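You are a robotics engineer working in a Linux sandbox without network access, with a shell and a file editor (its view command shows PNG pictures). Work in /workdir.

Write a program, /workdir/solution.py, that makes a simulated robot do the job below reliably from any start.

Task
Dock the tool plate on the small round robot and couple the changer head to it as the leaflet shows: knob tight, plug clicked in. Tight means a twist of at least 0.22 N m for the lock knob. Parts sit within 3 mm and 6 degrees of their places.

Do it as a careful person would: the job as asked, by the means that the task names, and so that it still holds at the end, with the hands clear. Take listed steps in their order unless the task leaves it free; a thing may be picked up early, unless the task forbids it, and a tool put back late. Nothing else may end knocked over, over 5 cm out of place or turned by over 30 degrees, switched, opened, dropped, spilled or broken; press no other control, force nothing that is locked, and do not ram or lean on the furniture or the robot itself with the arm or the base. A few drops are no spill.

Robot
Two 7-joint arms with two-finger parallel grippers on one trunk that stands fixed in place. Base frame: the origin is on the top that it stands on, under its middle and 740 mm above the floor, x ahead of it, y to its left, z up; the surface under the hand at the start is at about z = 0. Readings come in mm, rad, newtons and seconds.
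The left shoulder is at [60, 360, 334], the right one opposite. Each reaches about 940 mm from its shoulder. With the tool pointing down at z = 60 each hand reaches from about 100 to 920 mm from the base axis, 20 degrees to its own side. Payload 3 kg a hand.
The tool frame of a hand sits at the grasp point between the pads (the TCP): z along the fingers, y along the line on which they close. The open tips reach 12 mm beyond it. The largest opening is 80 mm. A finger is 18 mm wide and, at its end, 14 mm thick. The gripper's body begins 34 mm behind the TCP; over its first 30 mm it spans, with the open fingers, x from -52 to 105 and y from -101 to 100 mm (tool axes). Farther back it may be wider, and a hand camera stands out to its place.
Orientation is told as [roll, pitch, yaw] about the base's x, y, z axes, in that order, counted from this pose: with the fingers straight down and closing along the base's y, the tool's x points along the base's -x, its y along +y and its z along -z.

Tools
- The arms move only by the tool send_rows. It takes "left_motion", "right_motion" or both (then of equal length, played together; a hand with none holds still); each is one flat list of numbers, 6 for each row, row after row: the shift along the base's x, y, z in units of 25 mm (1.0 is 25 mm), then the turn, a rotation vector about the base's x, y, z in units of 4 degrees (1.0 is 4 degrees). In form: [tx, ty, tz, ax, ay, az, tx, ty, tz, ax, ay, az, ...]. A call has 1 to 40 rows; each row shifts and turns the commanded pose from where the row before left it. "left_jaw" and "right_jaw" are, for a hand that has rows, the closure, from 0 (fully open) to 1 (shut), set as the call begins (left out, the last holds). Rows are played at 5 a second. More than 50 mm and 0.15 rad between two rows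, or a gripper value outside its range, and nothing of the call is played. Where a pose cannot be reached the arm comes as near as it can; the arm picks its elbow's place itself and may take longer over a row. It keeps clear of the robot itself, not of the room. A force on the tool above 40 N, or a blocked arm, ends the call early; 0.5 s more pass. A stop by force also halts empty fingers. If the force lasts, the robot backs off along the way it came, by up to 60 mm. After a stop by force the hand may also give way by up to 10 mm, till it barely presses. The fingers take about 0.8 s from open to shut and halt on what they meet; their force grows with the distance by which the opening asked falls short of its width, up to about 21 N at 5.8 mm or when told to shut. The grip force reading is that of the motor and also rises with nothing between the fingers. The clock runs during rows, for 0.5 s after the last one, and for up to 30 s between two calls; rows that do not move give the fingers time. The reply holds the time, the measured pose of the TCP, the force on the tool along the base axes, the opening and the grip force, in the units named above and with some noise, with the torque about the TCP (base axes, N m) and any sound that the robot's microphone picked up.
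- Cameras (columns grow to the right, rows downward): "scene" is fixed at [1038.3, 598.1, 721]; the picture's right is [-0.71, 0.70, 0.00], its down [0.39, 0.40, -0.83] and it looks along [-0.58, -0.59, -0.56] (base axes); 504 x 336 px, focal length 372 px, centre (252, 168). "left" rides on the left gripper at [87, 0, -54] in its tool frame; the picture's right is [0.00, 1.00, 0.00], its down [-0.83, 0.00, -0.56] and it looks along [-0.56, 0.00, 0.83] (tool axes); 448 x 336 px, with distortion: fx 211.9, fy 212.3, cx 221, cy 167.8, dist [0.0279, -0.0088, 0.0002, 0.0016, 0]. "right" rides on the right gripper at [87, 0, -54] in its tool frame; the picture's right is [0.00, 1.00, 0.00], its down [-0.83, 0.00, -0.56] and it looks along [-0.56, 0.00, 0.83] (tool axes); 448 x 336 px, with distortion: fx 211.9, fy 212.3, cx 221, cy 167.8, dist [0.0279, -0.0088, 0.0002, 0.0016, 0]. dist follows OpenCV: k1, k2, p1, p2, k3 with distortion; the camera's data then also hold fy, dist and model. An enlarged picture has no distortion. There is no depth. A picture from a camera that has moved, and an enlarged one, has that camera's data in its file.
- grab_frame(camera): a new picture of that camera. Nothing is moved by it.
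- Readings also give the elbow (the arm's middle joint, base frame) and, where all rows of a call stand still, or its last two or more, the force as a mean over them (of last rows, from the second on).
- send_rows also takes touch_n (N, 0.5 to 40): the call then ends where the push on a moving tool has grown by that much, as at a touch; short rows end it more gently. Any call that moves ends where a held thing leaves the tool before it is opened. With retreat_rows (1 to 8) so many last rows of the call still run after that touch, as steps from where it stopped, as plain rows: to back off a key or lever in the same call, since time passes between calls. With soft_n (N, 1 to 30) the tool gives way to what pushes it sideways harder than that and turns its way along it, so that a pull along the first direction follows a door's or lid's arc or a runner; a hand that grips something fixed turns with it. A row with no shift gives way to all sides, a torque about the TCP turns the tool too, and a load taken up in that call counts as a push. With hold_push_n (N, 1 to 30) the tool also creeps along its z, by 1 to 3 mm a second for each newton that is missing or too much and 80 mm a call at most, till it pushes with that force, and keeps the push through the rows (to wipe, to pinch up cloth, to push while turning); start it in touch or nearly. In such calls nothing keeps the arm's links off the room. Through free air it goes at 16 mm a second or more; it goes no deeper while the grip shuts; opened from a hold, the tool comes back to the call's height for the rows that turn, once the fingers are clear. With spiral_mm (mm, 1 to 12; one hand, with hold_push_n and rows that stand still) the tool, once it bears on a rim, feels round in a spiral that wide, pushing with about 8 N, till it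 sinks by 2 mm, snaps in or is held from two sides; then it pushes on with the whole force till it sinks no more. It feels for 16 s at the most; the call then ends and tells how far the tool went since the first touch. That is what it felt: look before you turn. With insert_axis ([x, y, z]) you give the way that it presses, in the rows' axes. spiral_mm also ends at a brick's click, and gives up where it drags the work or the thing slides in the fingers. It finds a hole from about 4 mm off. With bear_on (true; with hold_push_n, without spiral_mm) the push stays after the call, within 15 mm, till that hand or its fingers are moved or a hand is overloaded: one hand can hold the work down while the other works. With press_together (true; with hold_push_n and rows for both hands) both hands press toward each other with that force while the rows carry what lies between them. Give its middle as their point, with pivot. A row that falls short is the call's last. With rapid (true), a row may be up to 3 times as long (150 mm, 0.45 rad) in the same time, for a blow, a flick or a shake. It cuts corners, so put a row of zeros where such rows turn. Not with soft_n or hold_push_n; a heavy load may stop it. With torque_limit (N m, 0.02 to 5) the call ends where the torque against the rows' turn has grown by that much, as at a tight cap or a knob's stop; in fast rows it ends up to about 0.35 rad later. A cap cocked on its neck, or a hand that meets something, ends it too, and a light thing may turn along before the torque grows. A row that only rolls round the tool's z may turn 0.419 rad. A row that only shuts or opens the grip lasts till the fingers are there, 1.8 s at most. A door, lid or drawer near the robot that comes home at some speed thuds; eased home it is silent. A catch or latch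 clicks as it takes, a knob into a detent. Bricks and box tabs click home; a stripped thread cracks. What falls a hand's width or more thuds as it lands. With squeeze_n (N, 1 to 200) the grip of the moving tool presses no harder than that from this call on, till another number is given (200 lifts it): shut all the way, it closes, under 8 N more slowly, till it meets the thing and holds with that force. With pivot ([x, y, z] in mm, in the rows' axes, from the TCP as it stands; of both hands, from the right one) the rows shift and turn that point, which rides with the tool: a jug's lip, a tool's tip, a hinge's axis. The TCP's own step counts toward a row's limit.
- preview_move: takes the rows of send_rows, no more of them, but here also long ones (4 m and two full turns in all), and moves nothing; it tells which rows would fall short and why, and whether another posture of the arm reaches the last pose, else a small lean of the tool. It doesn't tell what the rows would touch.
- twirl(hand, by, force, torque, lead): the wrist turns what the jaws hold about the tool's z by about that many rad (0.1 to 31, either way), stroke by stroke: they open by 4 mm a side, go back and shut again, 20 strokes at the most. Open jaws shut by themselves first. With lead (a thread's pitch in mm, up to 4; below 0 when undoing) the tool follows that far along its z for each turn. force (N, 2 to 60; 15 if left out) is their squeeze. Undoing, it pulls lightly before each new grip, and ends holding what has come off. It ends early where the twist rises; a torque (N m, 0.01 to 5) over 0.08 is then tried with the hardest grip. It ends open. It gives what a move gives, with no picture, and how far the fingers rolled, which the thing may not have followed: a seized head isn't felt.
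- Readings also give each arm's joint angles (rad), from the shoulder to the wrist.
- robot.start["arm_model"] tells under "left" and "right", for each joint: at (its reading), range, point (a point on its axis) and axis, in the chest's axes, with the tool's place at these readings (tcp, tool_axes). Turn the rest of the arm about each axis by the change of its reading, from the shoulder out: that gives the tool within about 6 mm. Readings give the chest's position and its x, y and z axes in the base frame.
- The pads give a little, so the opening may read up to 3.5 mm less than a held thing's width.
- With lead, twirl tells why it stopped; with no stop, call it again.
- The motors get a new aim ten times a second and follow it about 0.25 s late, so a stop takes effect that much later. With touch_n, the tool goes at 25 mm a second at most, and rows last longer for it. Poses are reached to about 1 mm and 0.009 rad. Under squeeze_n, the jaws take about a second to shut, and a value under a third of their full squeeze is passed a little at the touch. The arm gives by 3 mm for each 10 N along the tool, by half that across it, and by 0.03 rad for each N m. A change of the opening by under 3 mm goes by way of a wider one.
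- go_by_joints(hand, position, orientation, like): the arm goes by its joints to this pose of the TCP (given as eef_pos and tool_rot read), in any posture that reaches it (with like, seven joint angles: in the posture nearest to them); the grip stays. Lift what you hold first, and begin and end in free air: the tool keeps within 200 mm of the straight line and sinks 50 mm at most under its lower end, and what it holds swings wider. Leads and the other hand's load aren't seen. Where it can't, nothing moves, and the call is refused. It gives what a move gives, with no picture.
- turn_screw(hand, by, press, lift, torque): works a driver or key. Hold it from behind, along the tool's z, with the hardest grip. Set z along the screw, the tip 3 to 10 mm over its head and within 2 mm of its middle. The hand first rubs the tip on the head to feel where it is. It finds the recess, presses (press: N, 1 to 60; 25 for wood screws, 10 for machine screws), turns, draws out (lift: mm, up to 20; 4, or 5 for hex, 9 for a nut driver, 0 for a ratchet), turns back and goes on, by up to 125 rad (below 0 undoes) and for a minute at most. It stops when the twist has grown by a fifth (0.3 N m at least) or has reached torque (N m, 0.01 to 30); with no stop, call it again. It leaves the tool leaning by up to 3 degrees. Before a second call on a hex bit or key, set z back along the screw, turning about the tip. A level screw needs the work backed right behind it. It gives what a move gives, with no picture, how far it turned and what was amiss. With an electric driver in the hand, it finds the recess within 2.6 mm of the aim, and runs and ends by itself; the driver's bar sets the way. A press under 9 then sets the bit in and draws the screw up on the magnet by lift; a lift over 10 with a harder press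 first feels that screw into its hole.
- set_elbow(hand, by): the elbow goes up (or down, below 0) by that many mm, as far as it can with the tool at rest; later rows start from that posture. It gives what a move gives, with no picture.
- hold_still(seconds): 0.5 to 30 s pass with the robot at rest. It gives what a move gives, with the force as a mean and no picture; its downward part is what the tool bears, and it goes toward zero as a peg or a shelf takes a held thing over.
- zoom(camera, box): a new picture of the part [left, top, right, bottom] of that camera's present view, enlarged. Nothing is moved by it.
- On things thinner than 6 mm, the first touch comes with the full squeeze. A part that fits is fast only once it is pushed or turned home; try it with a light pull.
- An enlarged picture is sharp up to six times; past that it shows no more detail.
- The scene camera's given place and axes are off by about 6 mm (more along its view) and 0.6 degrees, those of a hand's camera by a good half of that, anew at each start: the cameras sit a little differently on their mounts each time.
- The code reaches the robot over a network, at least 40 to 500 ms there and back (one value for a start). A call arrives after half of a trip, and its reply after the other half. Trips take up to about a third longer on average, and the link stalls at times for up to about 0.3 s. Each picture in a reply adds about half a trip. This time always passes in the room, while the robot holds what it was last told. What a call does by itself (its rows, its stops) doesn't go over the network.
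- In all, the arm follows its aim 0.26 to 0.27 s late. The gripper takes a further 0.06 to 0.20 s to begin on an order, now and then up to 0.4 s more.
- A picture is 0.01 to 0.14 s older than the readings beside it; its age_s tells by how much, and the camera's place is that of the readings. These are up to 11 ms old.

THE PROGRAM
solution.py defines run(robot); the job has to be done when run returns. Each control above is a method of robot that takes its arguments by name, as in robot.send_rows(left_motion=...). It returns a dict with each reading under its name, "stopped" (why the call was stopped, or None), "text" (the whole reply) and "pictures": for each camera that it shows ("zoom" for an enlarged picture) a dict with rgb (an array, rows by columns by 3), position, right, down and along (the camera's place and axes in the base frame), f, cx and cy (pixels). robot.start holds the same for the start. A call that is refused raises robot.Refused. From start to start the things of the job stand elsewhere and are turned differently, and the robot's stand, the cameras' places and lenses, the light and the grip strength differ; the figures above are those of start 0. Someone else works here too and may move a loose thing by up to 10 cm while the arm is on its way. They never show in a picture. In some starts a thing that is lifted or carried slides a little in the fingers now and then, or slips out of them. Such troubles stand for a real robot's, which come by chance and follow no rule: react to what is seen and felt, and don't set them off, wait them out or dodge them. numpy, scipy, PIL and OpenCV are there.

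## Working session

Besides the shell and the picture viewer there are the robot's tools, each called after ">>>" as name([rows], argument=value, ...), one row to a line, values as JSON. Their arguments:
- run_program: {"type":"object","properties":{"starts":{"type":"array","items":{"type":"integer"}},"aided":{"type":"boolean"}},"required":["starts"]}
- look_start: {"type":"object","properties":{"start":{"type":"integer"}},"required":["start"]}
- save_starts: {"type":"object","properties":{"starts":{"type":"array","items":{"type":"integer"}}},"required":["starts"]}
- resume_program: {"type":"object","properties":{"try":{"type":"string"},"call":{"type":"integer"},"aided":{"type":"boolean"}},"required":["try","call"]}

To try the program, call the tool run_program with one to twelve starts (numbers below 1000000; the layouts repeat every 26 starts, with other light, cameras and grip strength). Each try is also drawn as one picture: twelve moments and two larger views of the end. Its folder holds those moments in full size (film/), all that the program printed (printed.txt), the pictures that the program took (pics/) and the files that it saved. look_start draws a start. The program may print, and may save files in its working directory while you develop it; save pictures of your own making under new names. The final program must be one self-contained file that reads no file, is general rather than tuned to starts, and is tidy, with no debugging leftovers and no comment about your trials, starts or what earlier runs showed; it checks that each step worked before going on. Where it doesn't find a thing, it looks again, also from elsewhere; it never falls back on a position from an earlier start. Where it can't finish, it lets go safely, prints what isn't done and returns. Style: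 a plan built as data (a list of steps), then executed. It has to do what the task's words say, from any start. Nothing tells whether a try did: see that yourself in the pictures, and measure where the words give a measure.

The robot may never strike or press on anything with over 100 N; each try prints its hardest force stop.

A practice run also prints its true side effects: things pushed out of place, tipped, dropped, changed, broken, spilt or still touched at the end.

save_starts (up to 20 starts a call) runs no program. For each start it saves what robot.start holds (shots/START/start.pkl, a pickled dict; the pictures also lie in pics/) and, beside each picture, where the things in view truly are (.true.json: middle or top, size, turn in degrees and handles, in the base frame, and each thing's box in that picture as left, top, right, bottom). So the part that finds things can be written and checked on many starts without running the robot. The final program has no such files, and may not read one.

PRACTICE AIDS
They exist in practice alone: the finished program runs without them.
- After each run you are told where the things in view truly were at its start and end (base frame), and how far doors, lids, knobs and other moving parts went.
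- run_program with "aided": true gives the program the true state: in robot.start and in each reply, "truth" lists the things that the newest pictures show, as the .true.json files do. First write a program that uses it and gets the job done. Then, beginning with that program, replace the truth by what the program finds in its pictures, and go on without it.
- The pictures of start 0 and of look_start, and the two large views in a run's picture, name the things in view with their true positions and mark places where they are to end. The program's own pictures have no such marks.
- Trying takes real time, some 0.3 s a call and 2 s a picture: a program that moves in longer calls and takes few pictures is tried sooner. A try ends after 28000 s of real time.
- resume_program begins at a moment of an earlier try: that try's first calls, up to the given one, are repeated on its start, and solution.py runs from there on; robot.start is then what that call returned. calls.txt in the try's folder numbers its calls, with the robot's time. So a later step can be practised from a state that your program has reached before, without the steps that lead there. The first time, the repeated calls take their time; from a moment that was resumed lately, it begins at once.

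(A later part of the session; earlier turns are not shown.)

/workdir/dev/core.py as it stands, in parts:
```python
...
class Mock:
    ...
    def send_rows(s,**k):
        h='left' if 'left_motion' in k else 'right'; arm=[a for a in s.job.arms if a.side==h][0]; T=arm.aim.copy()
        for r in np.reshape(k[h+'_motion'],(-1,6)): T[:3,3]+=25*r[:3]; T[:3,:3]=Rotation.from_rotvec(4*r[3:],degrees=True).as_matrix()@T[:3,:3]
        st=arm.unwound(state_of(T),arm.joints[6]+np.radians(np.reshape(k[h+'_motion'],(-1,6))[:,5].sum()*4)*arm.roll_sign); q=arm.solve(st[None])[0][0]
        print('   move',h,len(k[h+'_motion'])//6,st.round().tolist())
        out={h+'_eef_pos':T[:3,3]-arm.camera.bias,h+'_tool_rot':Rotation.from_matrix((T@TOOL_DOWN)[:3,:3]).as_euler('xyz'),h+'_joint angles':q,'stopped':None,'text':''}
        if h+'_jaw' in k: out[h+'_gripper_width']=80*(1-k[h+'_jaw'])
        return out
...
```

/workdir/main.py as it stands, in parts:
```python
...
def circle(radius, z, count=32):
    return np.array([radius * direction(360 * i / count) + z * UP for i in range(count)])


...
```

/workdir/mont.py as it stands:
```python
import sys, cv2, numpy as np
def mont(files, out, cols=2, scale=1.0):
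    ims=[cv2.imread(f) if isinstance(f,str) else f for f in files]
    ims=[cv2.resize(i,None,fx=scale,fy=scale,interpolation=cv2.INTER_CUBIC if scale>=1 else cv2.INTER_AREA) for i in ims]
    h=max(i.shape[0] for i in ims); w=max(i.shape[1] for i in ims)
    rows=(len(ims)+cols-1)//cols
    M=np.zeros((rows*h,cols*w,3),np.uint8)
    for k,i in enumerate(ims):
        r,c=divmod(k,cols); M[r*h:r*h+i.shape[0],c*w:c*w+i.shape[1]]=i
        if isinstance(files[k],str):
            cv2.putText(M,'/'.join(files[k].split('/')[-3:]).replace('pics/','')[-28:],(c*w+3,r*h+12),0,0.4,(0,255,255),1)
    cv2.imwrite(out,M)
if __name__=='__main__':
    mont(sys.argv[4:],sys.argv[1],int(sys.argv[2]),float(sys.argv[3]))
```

View /workdir/v/a.png

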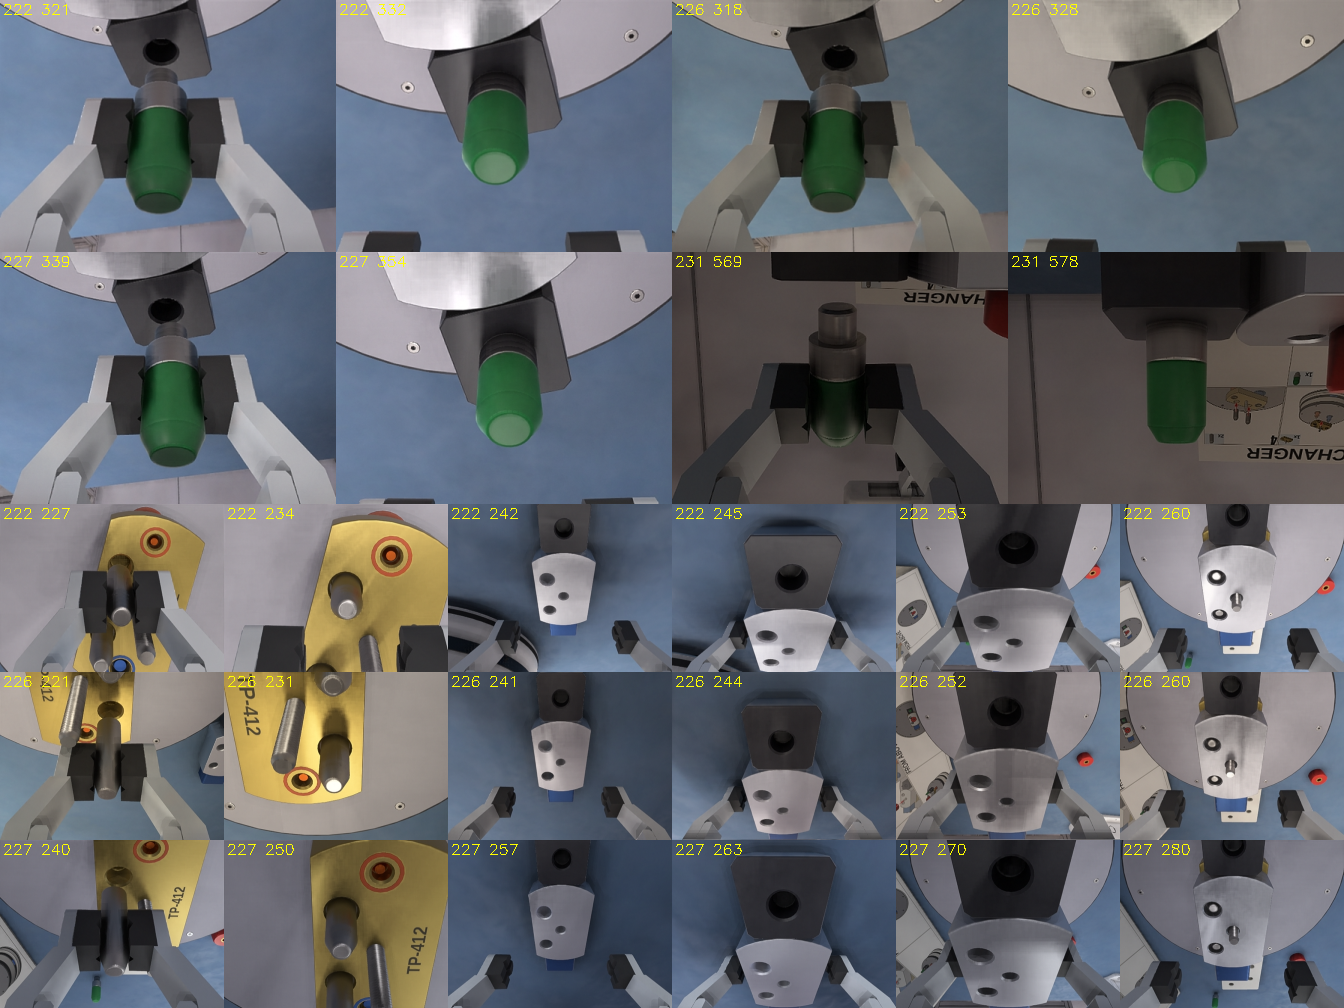

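```bash
cd /workdir; cmp solution.py solution_038.py && cat > solution.py <<'E'
import numpy as np
def run(robot):
    s=robot.start; h=min(('left','right'),key=lambda h:np.linalg.norm(np.array(s[h+'_eef_pos'])-(430,-214,240)))
    def go(tag,rows,**k):
        r=robot.send_rows(**{h+'_motion':rows},**k); print(tag,r[h+'_eef_pos'],r[h+'_force'],r[h+'_gripper_width'],r.get('heard'),bool(r['stopped'])); return r
    print(h,s[h+'_eef_pos'])
    go('down',[0,0,-.2,0,0,0]*11,touch_n=4); go('shut',[0]*18,**{h+'_jaw':1.0})
    for i in range(8):
        r=go('pull',[0,0,.02,0,0,0]+[0]*18)
        if r[h+'_force'][2]<-4.5: break
    for i in range(14):
        r=go('push',[0,0,-.03,0,0,0]+[0]*18)
        if r[h+'_force'][2]>16: break
    go('open',[0]*18,**{h+'_jaw':.6}); go('up',[0,0,.8,0,0,0]*3)
E
```

```text
(no output)
```

>>> resume_program(try="038_start227", call=307)

```text
start 227: the program ran to its end; ended at 705 s after 26 calls; force stops 0; side effects: none; picture: runs/039_start227/film.png
truly, at the start (base frame, mm): blue rest post middle [493.0, 38.0, 25.0], turned -92.0 degrees; orange rest post middle [338.0, 36.0, 25.0], turned -80.0 degrees; oval tool plate middle [339.0, -366.0, 27.0], turned 76.0 degrees; guide pin middle [273.0, -39.0, 18.0], turned 103.0 degrees; changer head middle [571.0, -404.0, 13.0], turned 94.0 degrees; lock knob middle [273.0, 84.0, 9.0], turned 81.0 degrees; code plug middle [482.0, 243.0, 22.0], turned 159.0 degrees; leaflet middle [718.0, 42.0, 133.0], turned -80.0 degrees; peg holder middle [410.0, 120.0, 9.0], turned -90.0 degrees; small round robot middle [430.0, -150.0, 50.0], turned -90.0 degrees
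truly, at the end (base frame, mm): blue rest post middle [430.0, -112.0, 113.0], turned -102.0 degrees; orange rest post middle [430.0, -188.0, 113.0], turned -79.0 degrees; oval tool plate middle [430.0, -150.0, 151.0], turned -90.0 degrees; changer head middle [431.0, -148.0, 153.0], turned -90.0 degrees; code plug middle [430.0, -214.0, 178.0], turned 158.0 degrees; small round robot middle [430.0, -150.0, 50.0], turned -90.0 degrees; peg holder middle [410.0, 120.0, 9.0], turned -90.0 degrees; leaflet middle [718.0, 42.0, 133.0], turned -80.0 degrees
left [430.0, -212.6, 238.9]
down [429.6, -213.5, 183.9] [0.2, -1.0, -0.3] 30.3 None False
shut [429.6, -213.5, 183.8] [0.5, -1.0, 1.4] 17.4 None False
pull [429.6, -213.5, 183.8] [0.8, 0.3, 0.2] 17.4 None False
pull [429.6, -213.5, 183.9] [-0.4, -0.3, -1.8] 17.4 None False
pull [429.6, -213.3, 184.3] [-0.4, -0.2, -4.5] 17.4 None False
pull [429.6, -213.1, 184.9] [0.1, 0.7, -4.3] 17.4 None False
pull [429.6, -213.1, 184.9] [0.1, 0.2, -4.2] 17.4 None False
pull [429.7, -212.9, 185.5] [-0.1, 1.1, -3.4] 17.4 None False
pull [429.7, -212.9, 185.6] [0.6, 0.2, -3.6] 17.4 None False
pull [429.5, -213.2, 186.3] [0.0, 1.4, -3.7] 17.4 None False
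push [429.6, -213.1, 185.3] [-0.4, -0.2, -1.9] 17.4 None False
push [429.7, -213.1, 185.3] [0.3, -0.7, -3.6] 17.4 None False
push [429.7, -213.4, 184.5] [0.7, -1.2, -2.7] 17.4 None False
push [429.7, -213.4, 184.5] [-0.7, -0.8, -2.0] 17.4 None False
push [429.7, -213.5, 184.0] [0.7, -1.1, -1.1] 17.4 None False
push [429.7, -213.6, 184.0] [-0.8, -0.2, -0.2] 17.4 None False
push [429.7, -213.5, 183.8] [-0.4, 0.6, 2.3] 17.4 None False
push [429.8, -213.6, 183.8] [-0.8, 1.4, 5.3] 17.4 None False
push [429.8, -213.6, 183.8] [-0.7, 0.8, 4.5] 17.4 None False
push [430.1, -213.7, 183.7] [-0.6, 1.6, 6.2] 17.4 None False
push [430.1, -213.9, 183.2] [-1.5, 1.2, 6.0] 17.4 None False
push [430.0, -213.8, 182.7] [-1.2, 0.0, 7.1] 17.4 None False
push [429.9, -213.8, 182.6] [0.3, 2.0, 9.5] 17.4 None False
push [430.1, -213.8, 182.6] [-0.2, 0.7, 9.4] 17.4 None False
open [430.0, -213.8, 182.7] [-1.4, 0.0, -0.5] 32.5 None False
up [428.4, -213.5, 235.9] [0.2, -0.3, -0.4] 32.5 None False
```

```bash
cd /workdir; cp solution.py dev/pull_probe.py; cp solution_038.py solution.py; cmp solution.py main.py && echo restored
```

```text
restored
```

>>> run_program(starts=[232,233,234,235,236,237,238,239,240,241,242,243])

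```text
start 232: the program ran to its end; ended at 889 s after 419 calls; force stops 0; side effects: none; picture: runs/040_start232/film.png
truly, at the start (base frame, mm): blue rest post middle [190.0, 79.0, 25.0], turned 4.0 degrees; orange rest post middle [520.0, 284.0, 25.0], turned -35.0 degrees; oval tool plate middle [205.0, -219.0, 27.0], turned 7.0 degrees; guide pin middle [145.0, 9.0, 18.0], turned -146.0 degrees; guide pin middle [422.0, 102.0, 6.0], turned -12.0 degrees; changer head middle [501.0, -307.0, 13.0], turned 19.0 degrees; lock knob middle [529.0, 176.0, 9.0], turned -14.0 degrees; code plug middle [403.0, 333.0, 22.0], turned 162.0 degrees; leaflet middle [709.0, 272.0, 133.0], turned -101.0 degrees; small round robot middle [430.0, -50.0, 50.0], turned -90.0 degrees; peg holder middle [405.0, 197.0, 9.0], turned -93.0 degrees
truly, at the end (base frame, mm): blue rest post middle [430.0, -12.0, 113.0], turned -122.0 degrees; orange rest post middle [430.0, -88.0, 113.0], turned 120.0 degrees; oval tool plate middle [430.0, -49.0, 151.0], turned -90.0 degrees; changer head middle [430.0, -47.0, 153.0], turned -90.0 degrees; lock knob middle [430.0, -49.0, 175.0], turned -108.0 degrees; code plug middle [430.0, -113.0, 178.0], turned -108.0 degrees; small round robot middle [430.0, -50.0, 50.0], turned -90.0 degrees; peg holder middle [405.0, 197.0, 9.0], turned -93.0 degrees; leaflet middle [709.0, 272.0, 133.0], turned -101.0 degrees
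blue post: done
orange post: the orange post has left the fingers
orange post: done
plate: done
pin 1: done
pin 2: the pin 2 lies the other way round
pin 2: done
head: done
knob: the knob is not where it was
knob: tightened with 0.35 N m
knob: done
plug: done
The job is done.

start 233: the program ran to its end; ended at 658 s after 326 calls; force stops 0; side effects: none; picture: runs/040_start233/film.png
truly, at the start (base frame, mm): blue rest post middle [620.0, 28.0, 25.0], turned -15.0 degrees; orange rest post middle [555.0, -69.0, 25.0], turned 92.0 degrees; oval tool plate middle [430.0, 181.0, 27.0], turned -77.0 degrees; guide pin middle [571.0, 110.0, 18.0], turned 71.0 degrees; guide pin middle [729.0, 106.0, 18.0], turned 158.0 degrees; changer head middle [126.0, -45.0, 13.0], turned -109.0 degrees; lock knob middle [513.0, 183.0, 9.0], turned -84.0 degrees; code plug middle [671.0, 84.0, 22.0], turned 94.0 degrees; leaflet middle [716.0, -328.0, 133.0], turned -179.0 degrees; small round robot middle [400.0, -80.0, 50.0], turned -180.0 degrees; peg holder middle [670.0, -60.0, 9.0], turned -180.0 degrees
truly, at the end (base frame, mm): blue rest post middle [438.0, -80.0, 113.0], turned -12.0 degrees; orange rest post middle [362.0, -80.0, 113.0], turned 13.0 degrees; oval tool plate middle [400.0, -80.0, 151.0], turned 179.0 degrees; guide pin middle [420.0, -95.0, 146.0], turned 161.0 degrees; guide pin middle [380.0, -94.0, 146.0], turned 160.0 degrees; changer head middle [402.0, -80.0, 153.0], turned 179.0 degrees; lock knob middle [400.0, -80.0, 175.0], turned -9.0 degrees; code plug middle [336.0, -78.0, 178.0], turned 169.0 degrees; small round robot middle [400.0, -80.0, 50.0], turned 180.0 degrees; leaflet middle [716.0, -328.0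, 133.0], turned -179.0 degrees; peg holder middle [670.0, -60.0, 9.0], turned -180.0 degrees
blue post: done
orange post: done
plate: done
pin 1: done
pin 2: done
head: done
knob: tightened with 0.36 N m
knob: done
plug: done
The job is done.

start 234: the program ran to its end; ended at 543 s after 305 calls; force stops 0; side effects: none; picture: runs/040_start234/film.png
truly, at the start (base frame, mm): blue rest post middle [593.0, -148.0, 25.0], turned 31.0 degrees; orange rest post middle [674.0, 76.0, 25.0], turned -37.0 degrees; oval tool plate middle [169.0, 127.0, 27.0], turned 38.0 degrees; guide pin middle [820.0, -92.0, 18.0], turned -58.0 degrees; guide pin middle [481.0, -268.0, 18.0], turned 168.0 degrees; changer head middle [157.0, -74.0, 13.0], turned -146.0 degrees; lock knob middle [576.0, 35.0, 9.0], turned -46.0 degrees; code plug middle [620.0, 140.0, 22.0], turned -117.0 degrees; peg holder middle [670.0, -60.0, 9.0], turned -180.0 degrees; small round robot middle [400.0, -80.0, 50.0], turned -180.0 degrees; leaflet middle [736.0, -381.0, 133.0], turned -172.0 degrees
truly, at the end (base frame, mm): blue rest post middle [438.0, -80.0, 113.0], turned 168.0 degrees; orange rest post middle [362.0, -80.0, 113.0], turned -21.0 degrees; oval tool plate middle [400.0, -79.0, 151.0], turned 180.0 degrees; guide pin middle [419.0, -94.0, 146.0], turned -123.0 degrees; guide pin middle [379.0, -94.0, 146.0], turned 138.0 degrees; changer head middle [401.0, -79.0, 153.0], turned 180.0 degrees; lock knob middle [400.0, -79.0, 175.0], turned -42.0 degrees; code plug middle [335.0, -79.0, 178.0], turned -117.0 degrees; leaflet middle [736.0, -381.0, 133.0], turned -172.0 degrees; small round robot middle [400.0, -80.0, 50.0], turned 180.0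 degrees; peg holder middle [670.0, -60.0, 9.0], turned -180.0 degrees
blue post: done
orange post: done
plate: done
pin 1: done
pin 2: done
head: done
knob: tightened with 0.36 N m
knob: done
plug: done
The job is done.

start 235: the program ran to its end; ended at 594 s after 311 calls; force stops 0; side effects: none; picture: runs/040_start235/film.png
truly, at the start (base frame, mm): blue rest post middle [644.0, -184.0, 25.0], turned -22.0 degrees; orange rest post middle [423.0, 132.0, 25.0], turned -151.0 degrees; oval tool plate middle [304.0, 142.0, 27.0], turned 1.0 degrees; guide pin middle [566.0, -172.0, 18.0], turned 156.0 degrees; guide pin middle [723.0, -195.0, 18.0], turned -159.0 degrees; changer head middle [173.0, -98.0, 13.0], turned 96.0 degrees; lock knob middle [584.0, 135.0, 9.0], turned -164.0 degrees; code plug middle [722.0, -145.0, 22.0], turned 74.0 degrees; leaflet middle [580.0, -390.0, 133.0], turned 176.0 degrees; small round robot middle [400.0, -80.0, 50.0], turned -180.0 degrees; peg holder middle [670.0, -60.0, 9.0], turned -180.0 degrees
truly, at the end (base frame, mm): blue rest post middle [438.0, -80.0, 113.0], turned 86.0 degrees; orange rest post middle [362.0, -80.0, 113.0], turned -129.0 degrees; oval tool plate middle [400.0, -80.0, 151.0], turned -180.0 degrees; guide pin middle [380.0, -95.0, 146.0], turned 69.0 degrees; guide pin middle [420.0, -95.0, 146.0], turned -146.0 degrees; changer head middle [403.0, -80.0, 153.0], turned -180.0 degrees; lock knob middle [400.0, -80.0, 175.0], turned 93.0 degrees; code plug middle [337.0, -80.0, 178.0], turned 74.0 degrees; small round robot middle [400.0, -80.0, 50.0], turned 180.0 degrees; leaflet middle [580.0, -390.0, 133.0], turned 176.0 degrees; peg holder middle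 [670.0, -60.0, 9.0], turned -180.0 degrees
blue post: done
orange post: done
plate: the plate is not where it was
plate: done
pin 1: done
pin 2: done
head: done
knob: tightened with 0.39 N m
knob: done
plug: done
The job is done.

start 236: the program ran to its end; ended at 696 s after 306 calls; force stops 0; side effects: none; picture: runs/040_start236/film.png
truly, at the start (base frame, mm): blue rest post middle [525.0, 357.0, 25.0], turned -151.0 degrees; orange rest post middle [241.0, 66.0, 25.0], turned -159.0 degrees; oval tool plate middle [348.0, -291.0, 27.0], turned -128.0 degrees; guide pin middle [498.0, 124.0, 18.0], turned 18.0 degrees; changer head middle [575.0, -292.0, 13.0], turned -57.0 degrees; lock knob middle [144.0, 34.0, 9.0], turned 85.0 degrees; code plug middle [551.0, 134.0, 22.0], turned -10.0 degrees; leaflet middle [715.0, 309.0, 133.0], turned -93.0 degrees; small round robot middle [430.0, -50.0, 50.0], turned -90.0 degrees; peg holder middle [410.0, 220.0, 9.0], turned -90.0 degrees
truly, at the end (base frame, mm): blue rest post middle [430.0, -12.0, 113.0], turned -58.0 degrees; oval tool plate middle [430.0, -50.0, 151.0], turned -89.0 degrees; guide pin middle [445.0, -69.0, 146.0], turned 49.0 degrees; changer head middle [430.0, -47.0, 153.0], turned -90.0 degrees; lock knob middle [430.0, -50.0, 175.0], turned -20.0 degrees; code plug middle [430.0, -113.0, 178.0], turned -115.0 degrees; small round robot middle [430.0, -50.0, 50.0], turned -90.0 degrees; peg holder middle [410.0, 220.0, 9.0], turned -90.0 degrees
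blue post: done
orange post: the orange post has left the fingers
orange post: done
plate: done
pin 1: done
pin 2: done
head: done
knob: tightened with 0.36 N m
knob: done
plug: done
The job is done.

start 237: the program ran to its end; ended at 653 s after 310 calls; force stops 0; side effects: none; picture: runs/040_start237/film.png
truly, at the start (base frame, mm): blue rest post middle [689.0, 96.0, 25.0], turned -78.0 degrees; orange rest post middle [754.0, -186.0, 25.0], turned -28.0 degrees; oval tool plate middle [507.0, 152.0, 27.0], turned -153.0 degrees; guide pin middle [757.0, -137.0, 18.0], turned -165.0 degrees; guide pin middle [776.0, 49.0, 18.0], turned -31.0 degrees; changer head middle [269.0, -46.0, 13.0], turned 54.0 degrees; lock knob middle [672.0, -208.0, 9.0], turned 147.0 degrees; code plug middle [620.0, 123.0, 22.0], turned -131.0 degrees; small round robot middle [500.0, -80.0, 50.0], turned -180.0 degrees; leaflet middle [741.0, -386.0, 133.0], turned -173.0 degrees
truly, at the end (base frame, mm): blue rest post middle [538.0, -80.0, 113.0], turned 169.0 degrees; oval tool plate middle [500.0, -80.0, 151.0], turned 179.0 degrees; guide pin middle [479.0, -94.0, 146.0], turned 170.0 degrees; guide pin middle [520.0, -95.0, 146.0], turned 77.0 degrees; changer head middle [501.0, -80.0, 153.0], turned 180.0 degrees; lock knob middle [500.0, -80.0, 175.0], turned 74.0 degrees; code plug middle [435.0, -79.0, 178.0], turned -117.0 degrees; small round robot middle [500.0, -80.0, 50.0], turned 180.0 degrees; leaflet middle [741.0, -386.0, 133.0], turned -173.0 degrees
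blue post: done
orange post: done
plate: done
pin 1: done
pin 2: done
head: done
knob: tightened with 0.35 N m
knob: done
plug: done
The job is done.

start 238: the program ran to its end; ended at 744 s after 552 calls; force stops 0; side effects: none; picture: runs/040_start238/film.png
truly, at the start (base frame, mm): blue rest post middle [499.0, -17.0, 25.0], turned -69.0 degrees; orange rest post middle [173.0, -120.0, 25.0], turned 177.0 degrees; oval tool plate middle [320.0, -400.0, 27.0], turned -75.0 degrees; guide pin middle [490.0, 146.0, 18.0], turned 177.0 degrees; changer head middle [489.0, -487.0, 13.0], turned -37.0 degrees; lock knob middle [150.0, -192.0, 9.0], turned 64.0 degrees; code plug middle [440.0, 59.0, 22.0], turned 35.0 degrees; leaflet middle [669.0, -50.0, 133.0], turned -103.0 degrees; small round robot middle [380.0, -200.0, 50.0], turned -90.0 degrees; peg holder middle [360.0, 70.0, 9.0], turned -90.0 degrees
truly, at the end (base frame, mm): oval tool plate middle [380.0, -199.0, 151.0], turned -90.0 degrees; changer head middle [380.0, -197.0, 153.0], turned -90.0 degrees; lock knob middle [94.0, -242.0, 9.0], turned 71.0 degrees; code plug middle [440.0, 59.0, 22.0], turned 35.0 degrees; leaflet middle [669.0, -50.0, 133.0], turned -103.0 degrees; small round robot middle [380.0, -200.0, 50.0], turned -90.0 degrees; peg holder middle [360.0, 70.0, 9.0], turned -90.0 degrees
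blue post: done
orange post: done
plate: done
pin 1: done
pin 2: done
head: done
knob: the knob is not where it was
knob: the knob is not to be seen
knob: the knob is not to be seen
knob: the knob is not to be seen
Not done: knob, plug

start 239: the program ran to its end; ended at 541 s after 297 calls; force stops 0; side effects: none; picture: runs/040_start239/film.png
truly, at the start (base frame, mm): blue rest post middle [480.0, 115.0, 25.0], turned -114.0 degrees; orange rest post middle [819.0, -84.0, 25.0], turned 143.0 degrees; oval tool plate middle [272.0, 153.0, 27.0], turned 113.0 degrees; guide pin middle [572.0, -221.0, 18.0], turned -150.0 degrees; guide pin middle [527.0, 216.0, 18.0], turned 31.0 degrees; changer head middle [116.0, -112.0, 13.0], turned -97.0 degrees; lock knob middle [425.0, 141.0, 9.0], turned -116.0 degrees; code plug middle [682.0, -143.0, 22.0], turned -178.0 degrees; small round robot middle [400.0, -80.0, 50.0], turned -180.0 degrees; peg holder middle [670.0, -60.0, 9.0], turned -180.0 degrees; leaflet middle [579.0, -347.0, 133.0], turned -179.0 degrees
truly, at the end (base frame, mm): blue rest post middle [438.0, -80.0, 113.0], turned -124.0 degrees; orange rest post middle [362.0, -80.0, 113.0], turned -73.0 degrees; oval tool plate middle [400.0, -80.0, 151.0], turned -179.0 degrees; guide pin middle [381.0, -96.0, 146.0], turned -13.0 degrees; guide pin middle [421.0, -94.0, 146.0], turned 62.0 degrees; changer head middle [402.0, -80.0, 153.0], turned -179.0 degrees; lock knob middle [400.0, -80.0, 175.0], turned -84.0 degrees; code plug middle [336.0, -82.0, 178.0], turned -178.0 degrees; small round robot middle [400.0, -80.0, 50.0], turned 180.0 degrees; leaflet middle [579.0, -347.0, 133.0], turned -179.0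 degrees; peg holder middle [670.0, -60.0, 9.0], turned -180.0 degrees
blue post: done
orange post: done
plate: done
pin 1: done
pin 2: done
head: done
knob: tightened with 0.36 N m
knob: done
plug: done
The job is done.

start 240: the program ran to its end; ended at 508 s after 271 calls; force stops 0; side effects: none; picture: runs/040_start240/film.png
truly, at the start (base frame, mm): blue rest post middle [528.0, 149.0, 25.0], turned 42.0 degrees; orange rest post middle [584.0, 134.0, 25.0], turned -162.0 degrees; oval tool plate middle [303.0, 128.0, 27.0], turned -48.0 degrees; guide pin middle [436.0, 181.0, 18.0], turned 73.0 degrees; guide pin middle [504.0, -251.0, 18.0], turned -110.0 degrees; changer head middle [135.0, -28.0, 13.0], turned -49.0 degrees; lock knob middle [777.0, 31.0, 9.0], turned 134.0 degrees; code plug middle [592.0, 24.0, 22.0], turned 24.0 degrees; leaflet middle [763.0, -359.0, 133.0], turned 171.0 degrees; peg holder middle [670.0, -60.0, 9.0], turned -180.0 degrees; small round robot middle [400.0, -80.0, 50.0], turned -180.0 degrees
truly, at the end (base frame, mm): blue rest post middle [438.0, -80.0, 113.0], turned 167.0 degrees; orange rest post middle [362.0, -80.0, 113.0], turned -174.0 degrees; oval tool plate middle [400.0, -80.0, 151.0], turned -179.0 degrees; guide pin middle [420.0, -95.0, 146.0], turned 179.0 degrees; guide pin middle [380.0, -96.0, 146.0], turned -154.0 degrees; changer head middle [402.0, -81.0, 153.0], turned -179.0 degrees; lock knob middle [400.0, -80.0, 175.0], turned 120.0 degrees; code plug middle [336.0, -82.0, 178.0], turned 24.0 degrees; leaflet middle [763.0, -359.0, 133.0], turned 171.0 degrees; small round robot middle [400.0, -80.0, 50.0], turned 180.0 degrees; peg holder middle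 [670.0, -60.0, 9.0], turned -180.0 degrees
blue post: done
orange post: done
plate: done
pin 1: done
pin 2: done
head: done
knob: tightened with 0.41 N m
knob: done
plug: done
The job is done.

start 241: the program ran to its end; ended at 809 s after 405 calls; force stops 0; side effects: none; picture: runs/040_start241/film.png
truly, at the start (base frame, mm): blue rest post middle [177.0, -196.0, 25.0], turned -54.0 degrees; orange rest post middle [406.0, 68.0, 25.0], turned 109.0 degrees; oval tool plate middle [269.0, -376.0, 27.0], turned 34.0 degrees; guide pin middle [76.0, 211.0, 18.0], turned -97.0 degrees; changer head middle [571.0, -189.0, 13.0], turned -152.0 degrees; lock knob middle [23.0, 197.0, 9.0], turned -23.0 degrees; code plug middle [99.0, -100.0, 22.0], turned 56.0 degrees; leaflet middle [476.0, 225.0, 133.0], turned -52.0 degrees; small round robot middle [339.0, -85.0, 50.0], turned -45.0 degrees
truly, at the end (base frame, mm): oval tool plate middle [339.0, -84.0, 151.0], turned -46.0 degrees; changer head middle [338.0, -83.0, 153.0], turned -46.0 degrees; lock knob middle [339.0, -84.0, 175.0], turned 176.0 degrees; code plug middle [384.0, -130.0, 178.0], turned -20.0 degrees; leaflet middle [476.0, 225.0, 133.0], turned -52.0 degrees; small round robot middle [339.0, -85.0, 50.0], turned -45.0 degrees
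blue post: done
orange post: done
plate: done
pin 1: the arm fell short of its goal
pin 1: done
pin 2: the pin 2 has to be gripped anew
pin 2: done
head: done
knob: tightened with 0.30 N m
knob: done
plug: done
The job is done.

start 242: the program ran to its end; ended at 541 s after 290 calls; force stops 0; side effects: none; picture: runs/040_start242/film.png
truly, at the start (base frame, mm): blue rest post middle [703.0, 49.0, 25.0], turned -175.0 degrees; orange rest post middle [652.0, 63.0, 25.0], turned -6.0 degrees; oval tool plate middle [155.0, -8.0, 27.0], turned -80.0 degrees; guide pin middle [607.0, 159.0, 18.0], turned 51.0 degrees; guide pin middle [585.0, -160.0, 18.0], turned -63.0 degrees; changer head middle [241.0, 162.0, 13.0], turned -32.0 degrees; lock knob middle [808.0, -144.0, 9.0], turned -52.0 degrees; code plug middle [515.0, 92.0, 22.0], turned 132.0 degrees; leaflet middle [645.0, -350.0, 133.0], turned 178.0 degrees; small round robot middle [400.0, -80.0, 50.0], turned -180.0 degrees; peg holder middle [670.0, -60.0, 9.0], turned -180.0 degrees
truly, at the end (base frame, mm): blue rest post middle [438.0, -80.0, 113.0], turned -81.0 degrees; orange rest post middle [362.0, -80.0, 113.0], turned -21.0 degrees; oval tool plate middle [401.0, -80.0, 151.0], turned 180.0 degrees; guide pin middle [421.0, -95.0, 146.0], turned 124.0 degrees; guide pin middle [381.0, -95.0, 146.0], turned -7.0 degrees; changer head middle [403.0, -79.0, 153.0], turned -180.0 degrees; lock knob middle [401.0, -80.0, 175.0], turned 101.0 degrees; code plug middle [336.0, -80.0, 178.0], turned 133.0 degrees; leaflet middle [645.0, -350.0, 133.0], turned 178.0 degrees; small round robot middle [400.0, -80.0, 50.0], turned 180.0 degrees; peg holder middle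 [670.0, -60.0, 9.0], turned -180.0 degrees
blue post: done
orange post: done
plate: done
pin 1: done
pin 2: done
head: done
knob: tightened with 0.36 N m
knob: done
plug: done
The job is done.

start 243: the program ran to its end; ended at 722 s after 377 calls; force stops 0; side effects: none; picture: runs/040_start243/film.png
truly, at the start (base frame, mm): blue rest post middle [523.0, 64.0, 25.0], turned 165.0 degrees; orange rest post middle [163.0, 193.0, 25.0], turned -150.0 degrees; oval tool plate middle [285.0, -369.0, 27.0], turned -168.0 degrees; guide pin middle [455.0, 58.0, 18.0], turned -93.0 degrees; changer head middle [478.0, -333.0, 13.0], turned 23.0 degrees; lock knob middle [133.0, -187.0, 9.0], turned -165.0 degrees; code plug middle [168.0, -8.0, 22.0], turned -176.0 degrees; leaflet middle [661.0, 45.0, 133.0], turned -88.0 degrees; small round robot middle [380.0, -100.0, 50.0], turned -90.0 degrees; peg holder middle [360.0, 170.0, 9.0], turned -90.0 degrees
truly, at the end (base frame, mm): blue rest post middle [380.0, -62.0, 113.0], turned 61.0 degrees; oval tool plate middle [380.0, -100.0, 151.0], turned -89.0 degrees; guide pin middle [395.0, -120.0, 146.0], turned -19.0 degrees; guide pin middle [395.0, -80.0, 146.0], turned -161.0 degrees; changer head middle [380.0, -98.0, 153.0], turned -89.0 degrees; lock knob middle [380.0, -100.0, 175.0], turned -145.0 degrees; code plug middle [380.0, -164.0, 178.0], turned -116.0 degrees; small round robot middle [380.0, -100.0, 50.0], turned -90.0 degrees; leaflet middle [661.0, 45.0, 133.0], turned -88.0 degrees; peg holder middle [360.0, 170.0, 9.0], turned -90.0 degrees
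blue post: done
orange post: done
plate: the plate is not where it was
plate: done
pin 1: done
pin 2: the pin 2 has left the fingers
pin 2: done
head: the head has left the fingers
head: done
knob: tightened with 0.33 N m
knob: done
plug: done
The job is done.
```

```bash
cd /workdir; ls runs/*start212 runs/*start4 runs/*start30 -d; cat runs/040_start238/pics/$(ls runs/040_start238/pics | grep json | tail -1); cat > /tmp/a.py <<'E'
import glob,cv2,json,numpy as np
ims=[]; P=np.array([94,-242,18.])
F=sorted(glob.glob('/workdir/runs/040_start238/pics/*_zoom.png')); print(len(F))
for f in F:
    n=int(f.split('/')[-1][:3]); J=json.load(open(f[:-3]+'json'))
    d=P-J['position']; z=d@J['along']; u=J['cx']+J['f']*(d@J['right'])/z; v=J['cy']+J['f']*(d@J['down'])/z
    if n>240 and z>0 and 0<u<448 and 0<v<336:
        print(n,np.round(J['position']),round(u),round(v))
        im=cv2.imread(f); cv2.circle(im,(int(u),int(v)),30,(0,255,0),1); im=cv2.resize(im,(336,252),interpolation=cv2.INTER_AREA); cv2.putText(im,str(n),(2,14),0,.5,(0,255,255),1); ims.append(im)
ims=ims[:8]
while len(ims)%4: ims.append(ims[0]*0)
cv2.imwrite('/workdir/v/a.png',np.vstack([np.hstack(ims[i:i+4]) for i in range(0,len(ims),4)]))
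E
python3 /tmp/a.py
```

```text
runs/009_start4
runs/010_start4
runs/011_start4
runs/012_start4
runs/013_start4
runs/014_start30
runs/032_start212
{"position": [581.1, -65.1, 337.3], "right": [-0.9476, 0.3195, 0.0017], "down": [0.2228, 0.6569, 0.7204], "along": [0.2291, 0.6829, -0.6936], "f": 372.3, "cx": 54.9, "cy": 290.3, "age_s": 0.033}160
283 [132. -13. 262.] 342 251
284 [132. -13. 263.] 12 251
299 [ 134. -197.  399.] 414 138
300 [ 134. -197.  399.] 84 138
306 [ 434. -200.  406.] 415 259
307 [ 434. -200.  406.] 85 259
312 [ 437. -155.  452.] 400 79
325 [ 366. -250.  318.] 22 123
354 [ 260. -160.  336.] 260 211
363 [ 333. -224.  320.] 298 305
405 [ 135. -197.  321.] 401 113
406 [ 135. -197.  321.] 71 113
413 [207.  20. 325.] 361 247
414 [207.  20. 325.] 31 247
417 [ 420. -112.  402.] 393 265
418 [ 420. -112.  403.] 63 265
422 [ 435. -153.  450.] 402 76
436 [ 366. -251.  317.] 22 119
462 [ 343. -138.  318.] 181 318
470 [ 333. -224.  316.] 297 307
505 [ 137. -197.  319.] 403 113
506 [ 137. -197.  319.] 73 113
513 [210.  21. 326.] 362 249
514 [210.  21. 326.] 33 249
517 [ 419. -114.  406.] 392 262
518 [ 419. -114.  406.] 62 262
522 [ 435. -154.  449.] 403 78
535 [ 368. -250.  321.] 26 122
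561 [ 341. -137.  319.] 182 316
570 [ 332. -222.  320.] 300 304
```

View /workdir/v/a.png

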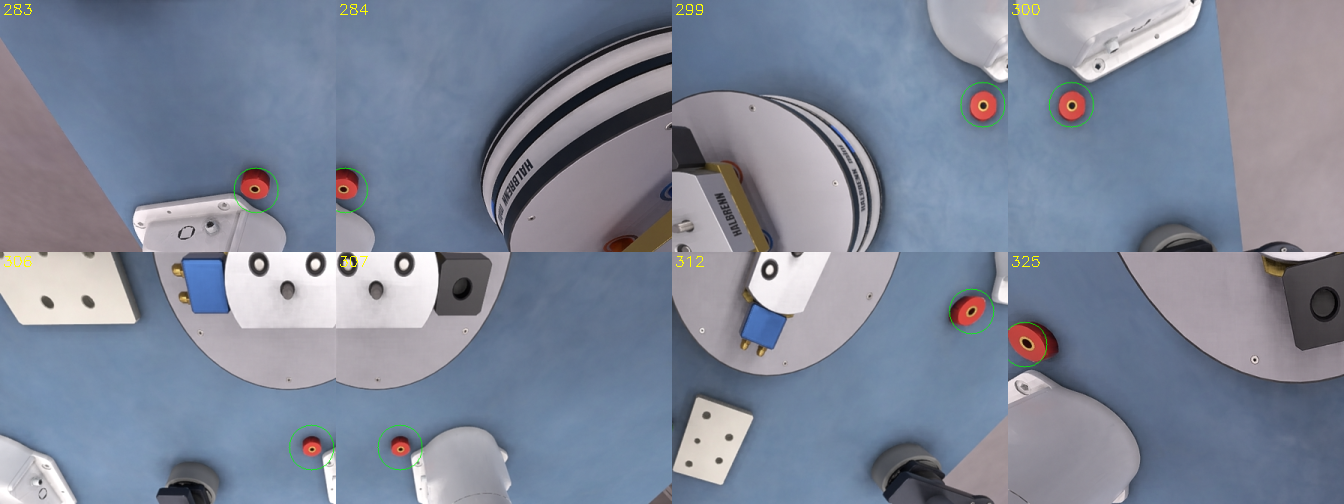

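```bash
cd /workdir && cmp solution.py main.py && cmp solution.py solution_038.py && ls src dev runs | tail -80 && grep -n "def " src/6_job.py
```

```text
030_start185
030_start186
030_start196
031_start183
031_start184
031_start185
031_start186
031_start191
031_start196
032_start208
032_start209
032_start210
032_start211
032_start212
032_start213
032_start214
032_start215
032_start216
032_start217
032_start218
032_start219
033_start20
033_start21
033_start22
033_start23
033_start24
033_start25
035_start102
035_start24
035_start50
035_start76
036_start128
036_start154
036_start168
036_start46
036_start47
036_start48
036_start49
036_start51
037_start168
037_start46
037_start48
037_start92
037_start93
037_start94
037_start95
037_start96
038_start220
038_start221
038_start222
038_start223
038_start224
038_start225
038_start226
038_start227
038_start228
038_start229
038_start230
038_start231
039_start227
040_start232
040_start233
040_start234
040_start235
040_start236
040_start237
040_start238
040_start239
040_start240
040_start241
040_start242
040_start243

src:
1_geometry.py
2_shapes.py
3_vision.py
4_arm.py
5_plan.py
6_job.py
37:def kind_of(key):
44:    def __init__(self, robot):
56:    def travel(self, arm, goal, opening=None, onward=None):
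72:    def follow(self, arm, states, opening=None):
88:    def visit(self, viewpoints):
92:    def approach(self, choices, height):
100:    def make_room(self, arm, states):
109:    def park(self, arm, needed, wanted, least_gap):
122:    def holds(self):
125:    def checked(self, reply):
131:    def rise(self):
136:    def overviews(self):
145:    def find_work(self):
162:    def prepare(self):
178:    def centre(self):
181:    def compass(self, count):
186:    def panorama(self, viewpoints):
195:    def survey(self, azimuth, radius=270, distance=480):
200:    def note_table(self, view):
208:    def note_leaflet(self, views, known=None):
214:    def calibrate(self, arm):
238:    def sightings(self, key, views, may_lie=False, guesses=()):
248:    def forget(self, key):
252:    def dismiss(self, key):
257:    def outlooks(self, key):
268:    def guesses(self, step):
280:    def inspect(self, key, guess):
294:    def find(self, step):
300:    def look_again(self, key):
315:    def look_in_hand(self):
329:    def seat_of(self, step):
332:    def grasps(self, step, world):
336:    def fetch(self, step):
351:    def pick(self, key, choice):
354:        def grasp_on(part):
382:    def draw_clear(self, part):
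392:    def bring(self, seat, height):
397:    def state_for(self, seat, like):
406:    def foot_height(self):
409:    def let_go(self, at=None):
415:    def put_at(self, place):
431:    def set_down(self, step):
446:    def push_clear(self, step):
465:    def line_up(self, step):
483:    def adjust(self, key, view, hiding=()):
492:    def lower(self, step, state, force):
504:    def release(self, state):
510:    def set_in(self, step):
516:    def screw_on(self, step):
539:    def tighten(self):
552:    def return_to_knob(self, step):
559:    def feel_top(self, part):
572:    def click_in(self, step):
582:    def sees_seated(self, step):
593:    def confirm(self, step):
610:    def recover(self):
623:    def attempt(self, label, action, *arguments, tries=ATTEMPTS):
638:    def lay_aside(self):
644:    def stand_back(self):
654:def run(robot):
```

```bash
cd /workdir && cat dev/core.py && cat build.sh && cat runs/040_start238/printed.txt | tail -40
```

```text
import glob,pickle,json,time,sys
sys.path.insert(0,'/workdir')
for f in sorted(glob.glob('/workdir/src/*.py')): exec(compile(open(f).read(),f,'exec'))
from mont import mont
def overlay(view,things,others=(),k=2,crop=None,label=None):
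    im=cv2.resize(view.rgb[...,::-1].astype(np.uint8),None,fx=k,fy=k,interpolation=cv2.INTER_CUBIC)
    for t in things:
        _,px,_=outline(t,view,[o for o in list(others)+list(things) if o is not t])
        for u in px: cv2.circle(im,(int(((u[0]+.5)*k-.5)*16),int(((u[1]+.5)*k-.5)*16)),12,(0,255,0) if 'plug' not in t.name else (255,0,255),-1,cv2.LINE_AA,4)
    if crop is not None:
        c=(view.project(things[0].middle)*k).astype(int); im=cv2.getRectSubPix(im,(2*crop,2*crop),(float(c[0]),float(c[1])))
    if label: cv2.putText(im,label,(4,16),0,.5,(0,255,255),1)
    return im
def tp(l):
    T=np.eye(4); T[:3,:3]=l['R']; T[:3,3]=l['p']; return T
exec(open('/workdir/dev/truth.py').read())
class LR:
    def __init__(s,start): s.start=start
class Log:
    def __init__(s,run):
        s.dir='/workdir/runs/'+run; s.L=pickle.load(open(s.dir+'/log.pkl','rb')); s.r=LR(s.L['start'])
        s.cams={c:Camera(s.r,c) for c in ('scene','left','right')}; s.V=s.L['views']
    def view(s,i,own=True):
        v=s.V[i]; c=s.cams[v['cam']]
        if own: c=copy.copy(c); c.mount=v['mount'].copy(); c.bias=v['bias'].copy()
        hand=Thing('hand',v['tool'],hand_shape(round(v['opening']),False)) if v['tool'] is not None else None
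        return View(v['pic'],c,hand)
    def things(s,i): return {k:Thing(n,p) for k,(n,p) in s.V[i]['things'].items()}
    def held(s,i):
        v=s.V[i]; return Thing(kind_of(v['held'][0]),v['tool']@v['held'][1]) if v['held'] else None
    def truth(s,i): return true_things([s.V[i]['truth']])
def brief(x):
    return '%s@%s y%.1f t%.1f s%.2f'%(x.name,x.pose[:3,3].round(1).tolist(),heading(x.pose[:2,0]),angle_between(x.pose[:3,2],UP),x.score)
def show(ims,out='v/a.png',cols=3):
    h=max(i.shape[0] for i in ims); w=max(i.shape[1] for i in ims); rows=(len(ims)+cols-1)//cols
    M=np.zeros((rows*h,cols*w,3),np.uint8)
    for n,i in enumerate(ims): M[n//cols*h:n//cols*h+i.shape[0],n%cols*w:n%cols*w+i.shape[1]]=i
    cv2.imwrite('/workdir/'+out,M)
class Mock:
    """kinematic stand-in: rows are played exactly"""
    class Refused(Exception): pass
    def __init__(s,start): s.start=start; s.job=None
    def preview_move(s,**k): return {'text':''}
    def send_rows(s,**k):
        h='left' if 'left_motion' in k else 'right'; arm=[a for a in s.job.arms if a.side==h][0]; T=arm.aim.copy()
        for r in np.reshape(k[h+'_motion'],(-1,6)): T[:3,3]+=25*r[:3]; T[:3,:3]=Rotation.from_rotvec(4*r[3:],degrees=True).as_matrix()@T[:3,:3]
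        st=arm.unwound(state_of(T),arm.joints[6]+np.radians(np.reshape(k[h+'_motion'],(-1,6))[:,5].sum()*4)*arm.roll_sign); q=arm.solve(st[None])[0][0]
        print('   move',h,len(k[h+'_motion'])//6,st.round().tolist())
        out={h+'_eef_pos':T[:3,3]-arm.camera.bias,h+'_tool_rot':Rotation.from_matrix((T@TOOL_DOWN)[:3,:3]).as_euler('xyz'),h+'_joint angles':q,'stopped':None,'text':''}
        if h+'_jaw' in k: out[h+'_gripper_width']=80*(1-k[h+'_jaw'])
        return out
def job_at(L,name,t):
    S=min([s for s in L.L['snaps'] if s['name']==name],key=lambda s:abs(s['t']-t)); r=Mock(L.L['start']); j=r.job=Job(r)
    j.arms[0].readings.update(S['readings']); j.things.update({k:Thing(n,p) for k,(n,p) in S['things'].items()}); j.world.table=S['table']; j.world.known_free=S['free']
    for a in j.arms:
        a.camera.mount,a.camera.bias=S['cams'][a.side]; a.aim=a.tool
        if a.side==S['arm']: j.arm=a
    if S['held']: j.held_key=S['held'][0]; j.held=Thing(kind_of(j.held_key),S['held'][1]); j.grip=Grip(**S['held'][2]) if isinstance(S['held'][2],dict) else GRIPS[j.held.name][S['held'][2]]
    return j
def step_of(k): return [s for s in PLAN if s.part==k][0]
Mock.set_elbow=lambda s,**k:{'stopped':None}
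def why(w,arm,states,opening,skip=(),held=None):
    """one word for each state"""
    out=[]
    q,ok=arm.solve(states); balls=arm.balls(q); tools=tool_poses(states); hand=hand_shape(round(opening))
    for i,s in enumerate(states):
        sl=np.r_[np.minimum(q[i]-arm.limits[:,0],arm.limits[:,1]-q[i])-[0,0,0,.04,0,0,.06],q[i,3]-.5]
        if not ok[i]: out.append('reach'); continue
        if sl.min()<.03: out.append('q%d'%(sl.argmin()+1)); continue
        back=inverse(tools[i]); G={}
        for t in w.others(*skip):
            p=t.skin; G['hand-'+t.name]=hand.distance(moved(back,p)).min()
            if held is not None: G['held-'+t.name]=held.distance(moved(back,p)).min()
            p=p[length(p[:,:2]-arm.shoulder[:2])>190]
            if len(p): G['link-'+t.name]=(length(balls[i,FOREARM][:,None]-p).min(1)-BALL_RADII[FOREARM]).min()
        G['self']=(hand.distance(moved(back,balls[i,UPPER_ARM]))-BALL_RADII[UPPER_ARM]).min(); G['floor']=moved(tools[i],hand.corners)[:,2].min()
        k=min(G,key=G.get); oh=w.overhang(balls[i:i+1])[0]; out.append(('%s%.0f'%(k,G[k]) if G[k]<25 else '.')+('/oh%.0f'%oh if oh>5 else ''))
    return ' '.join(out)
#!/bin/bash
cd /workdir; cat src/*.py > main.py
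if [ "$1" = final ]; then cp main.py solution.py; else cat main.py dev/wrap.py $1 > solution.py; fi
python3 -c "exec(open('main.py').read())" && wc -l main.py
blue post: done
orange post: done
plate: done
pin 1: done
pin 2: done
head: done
knob: the knob is not where it was
knob: the knob is not to be seen
knob: the knob is not to be seen
knob: the knob is not to be seen
Not done: knob, plug
```

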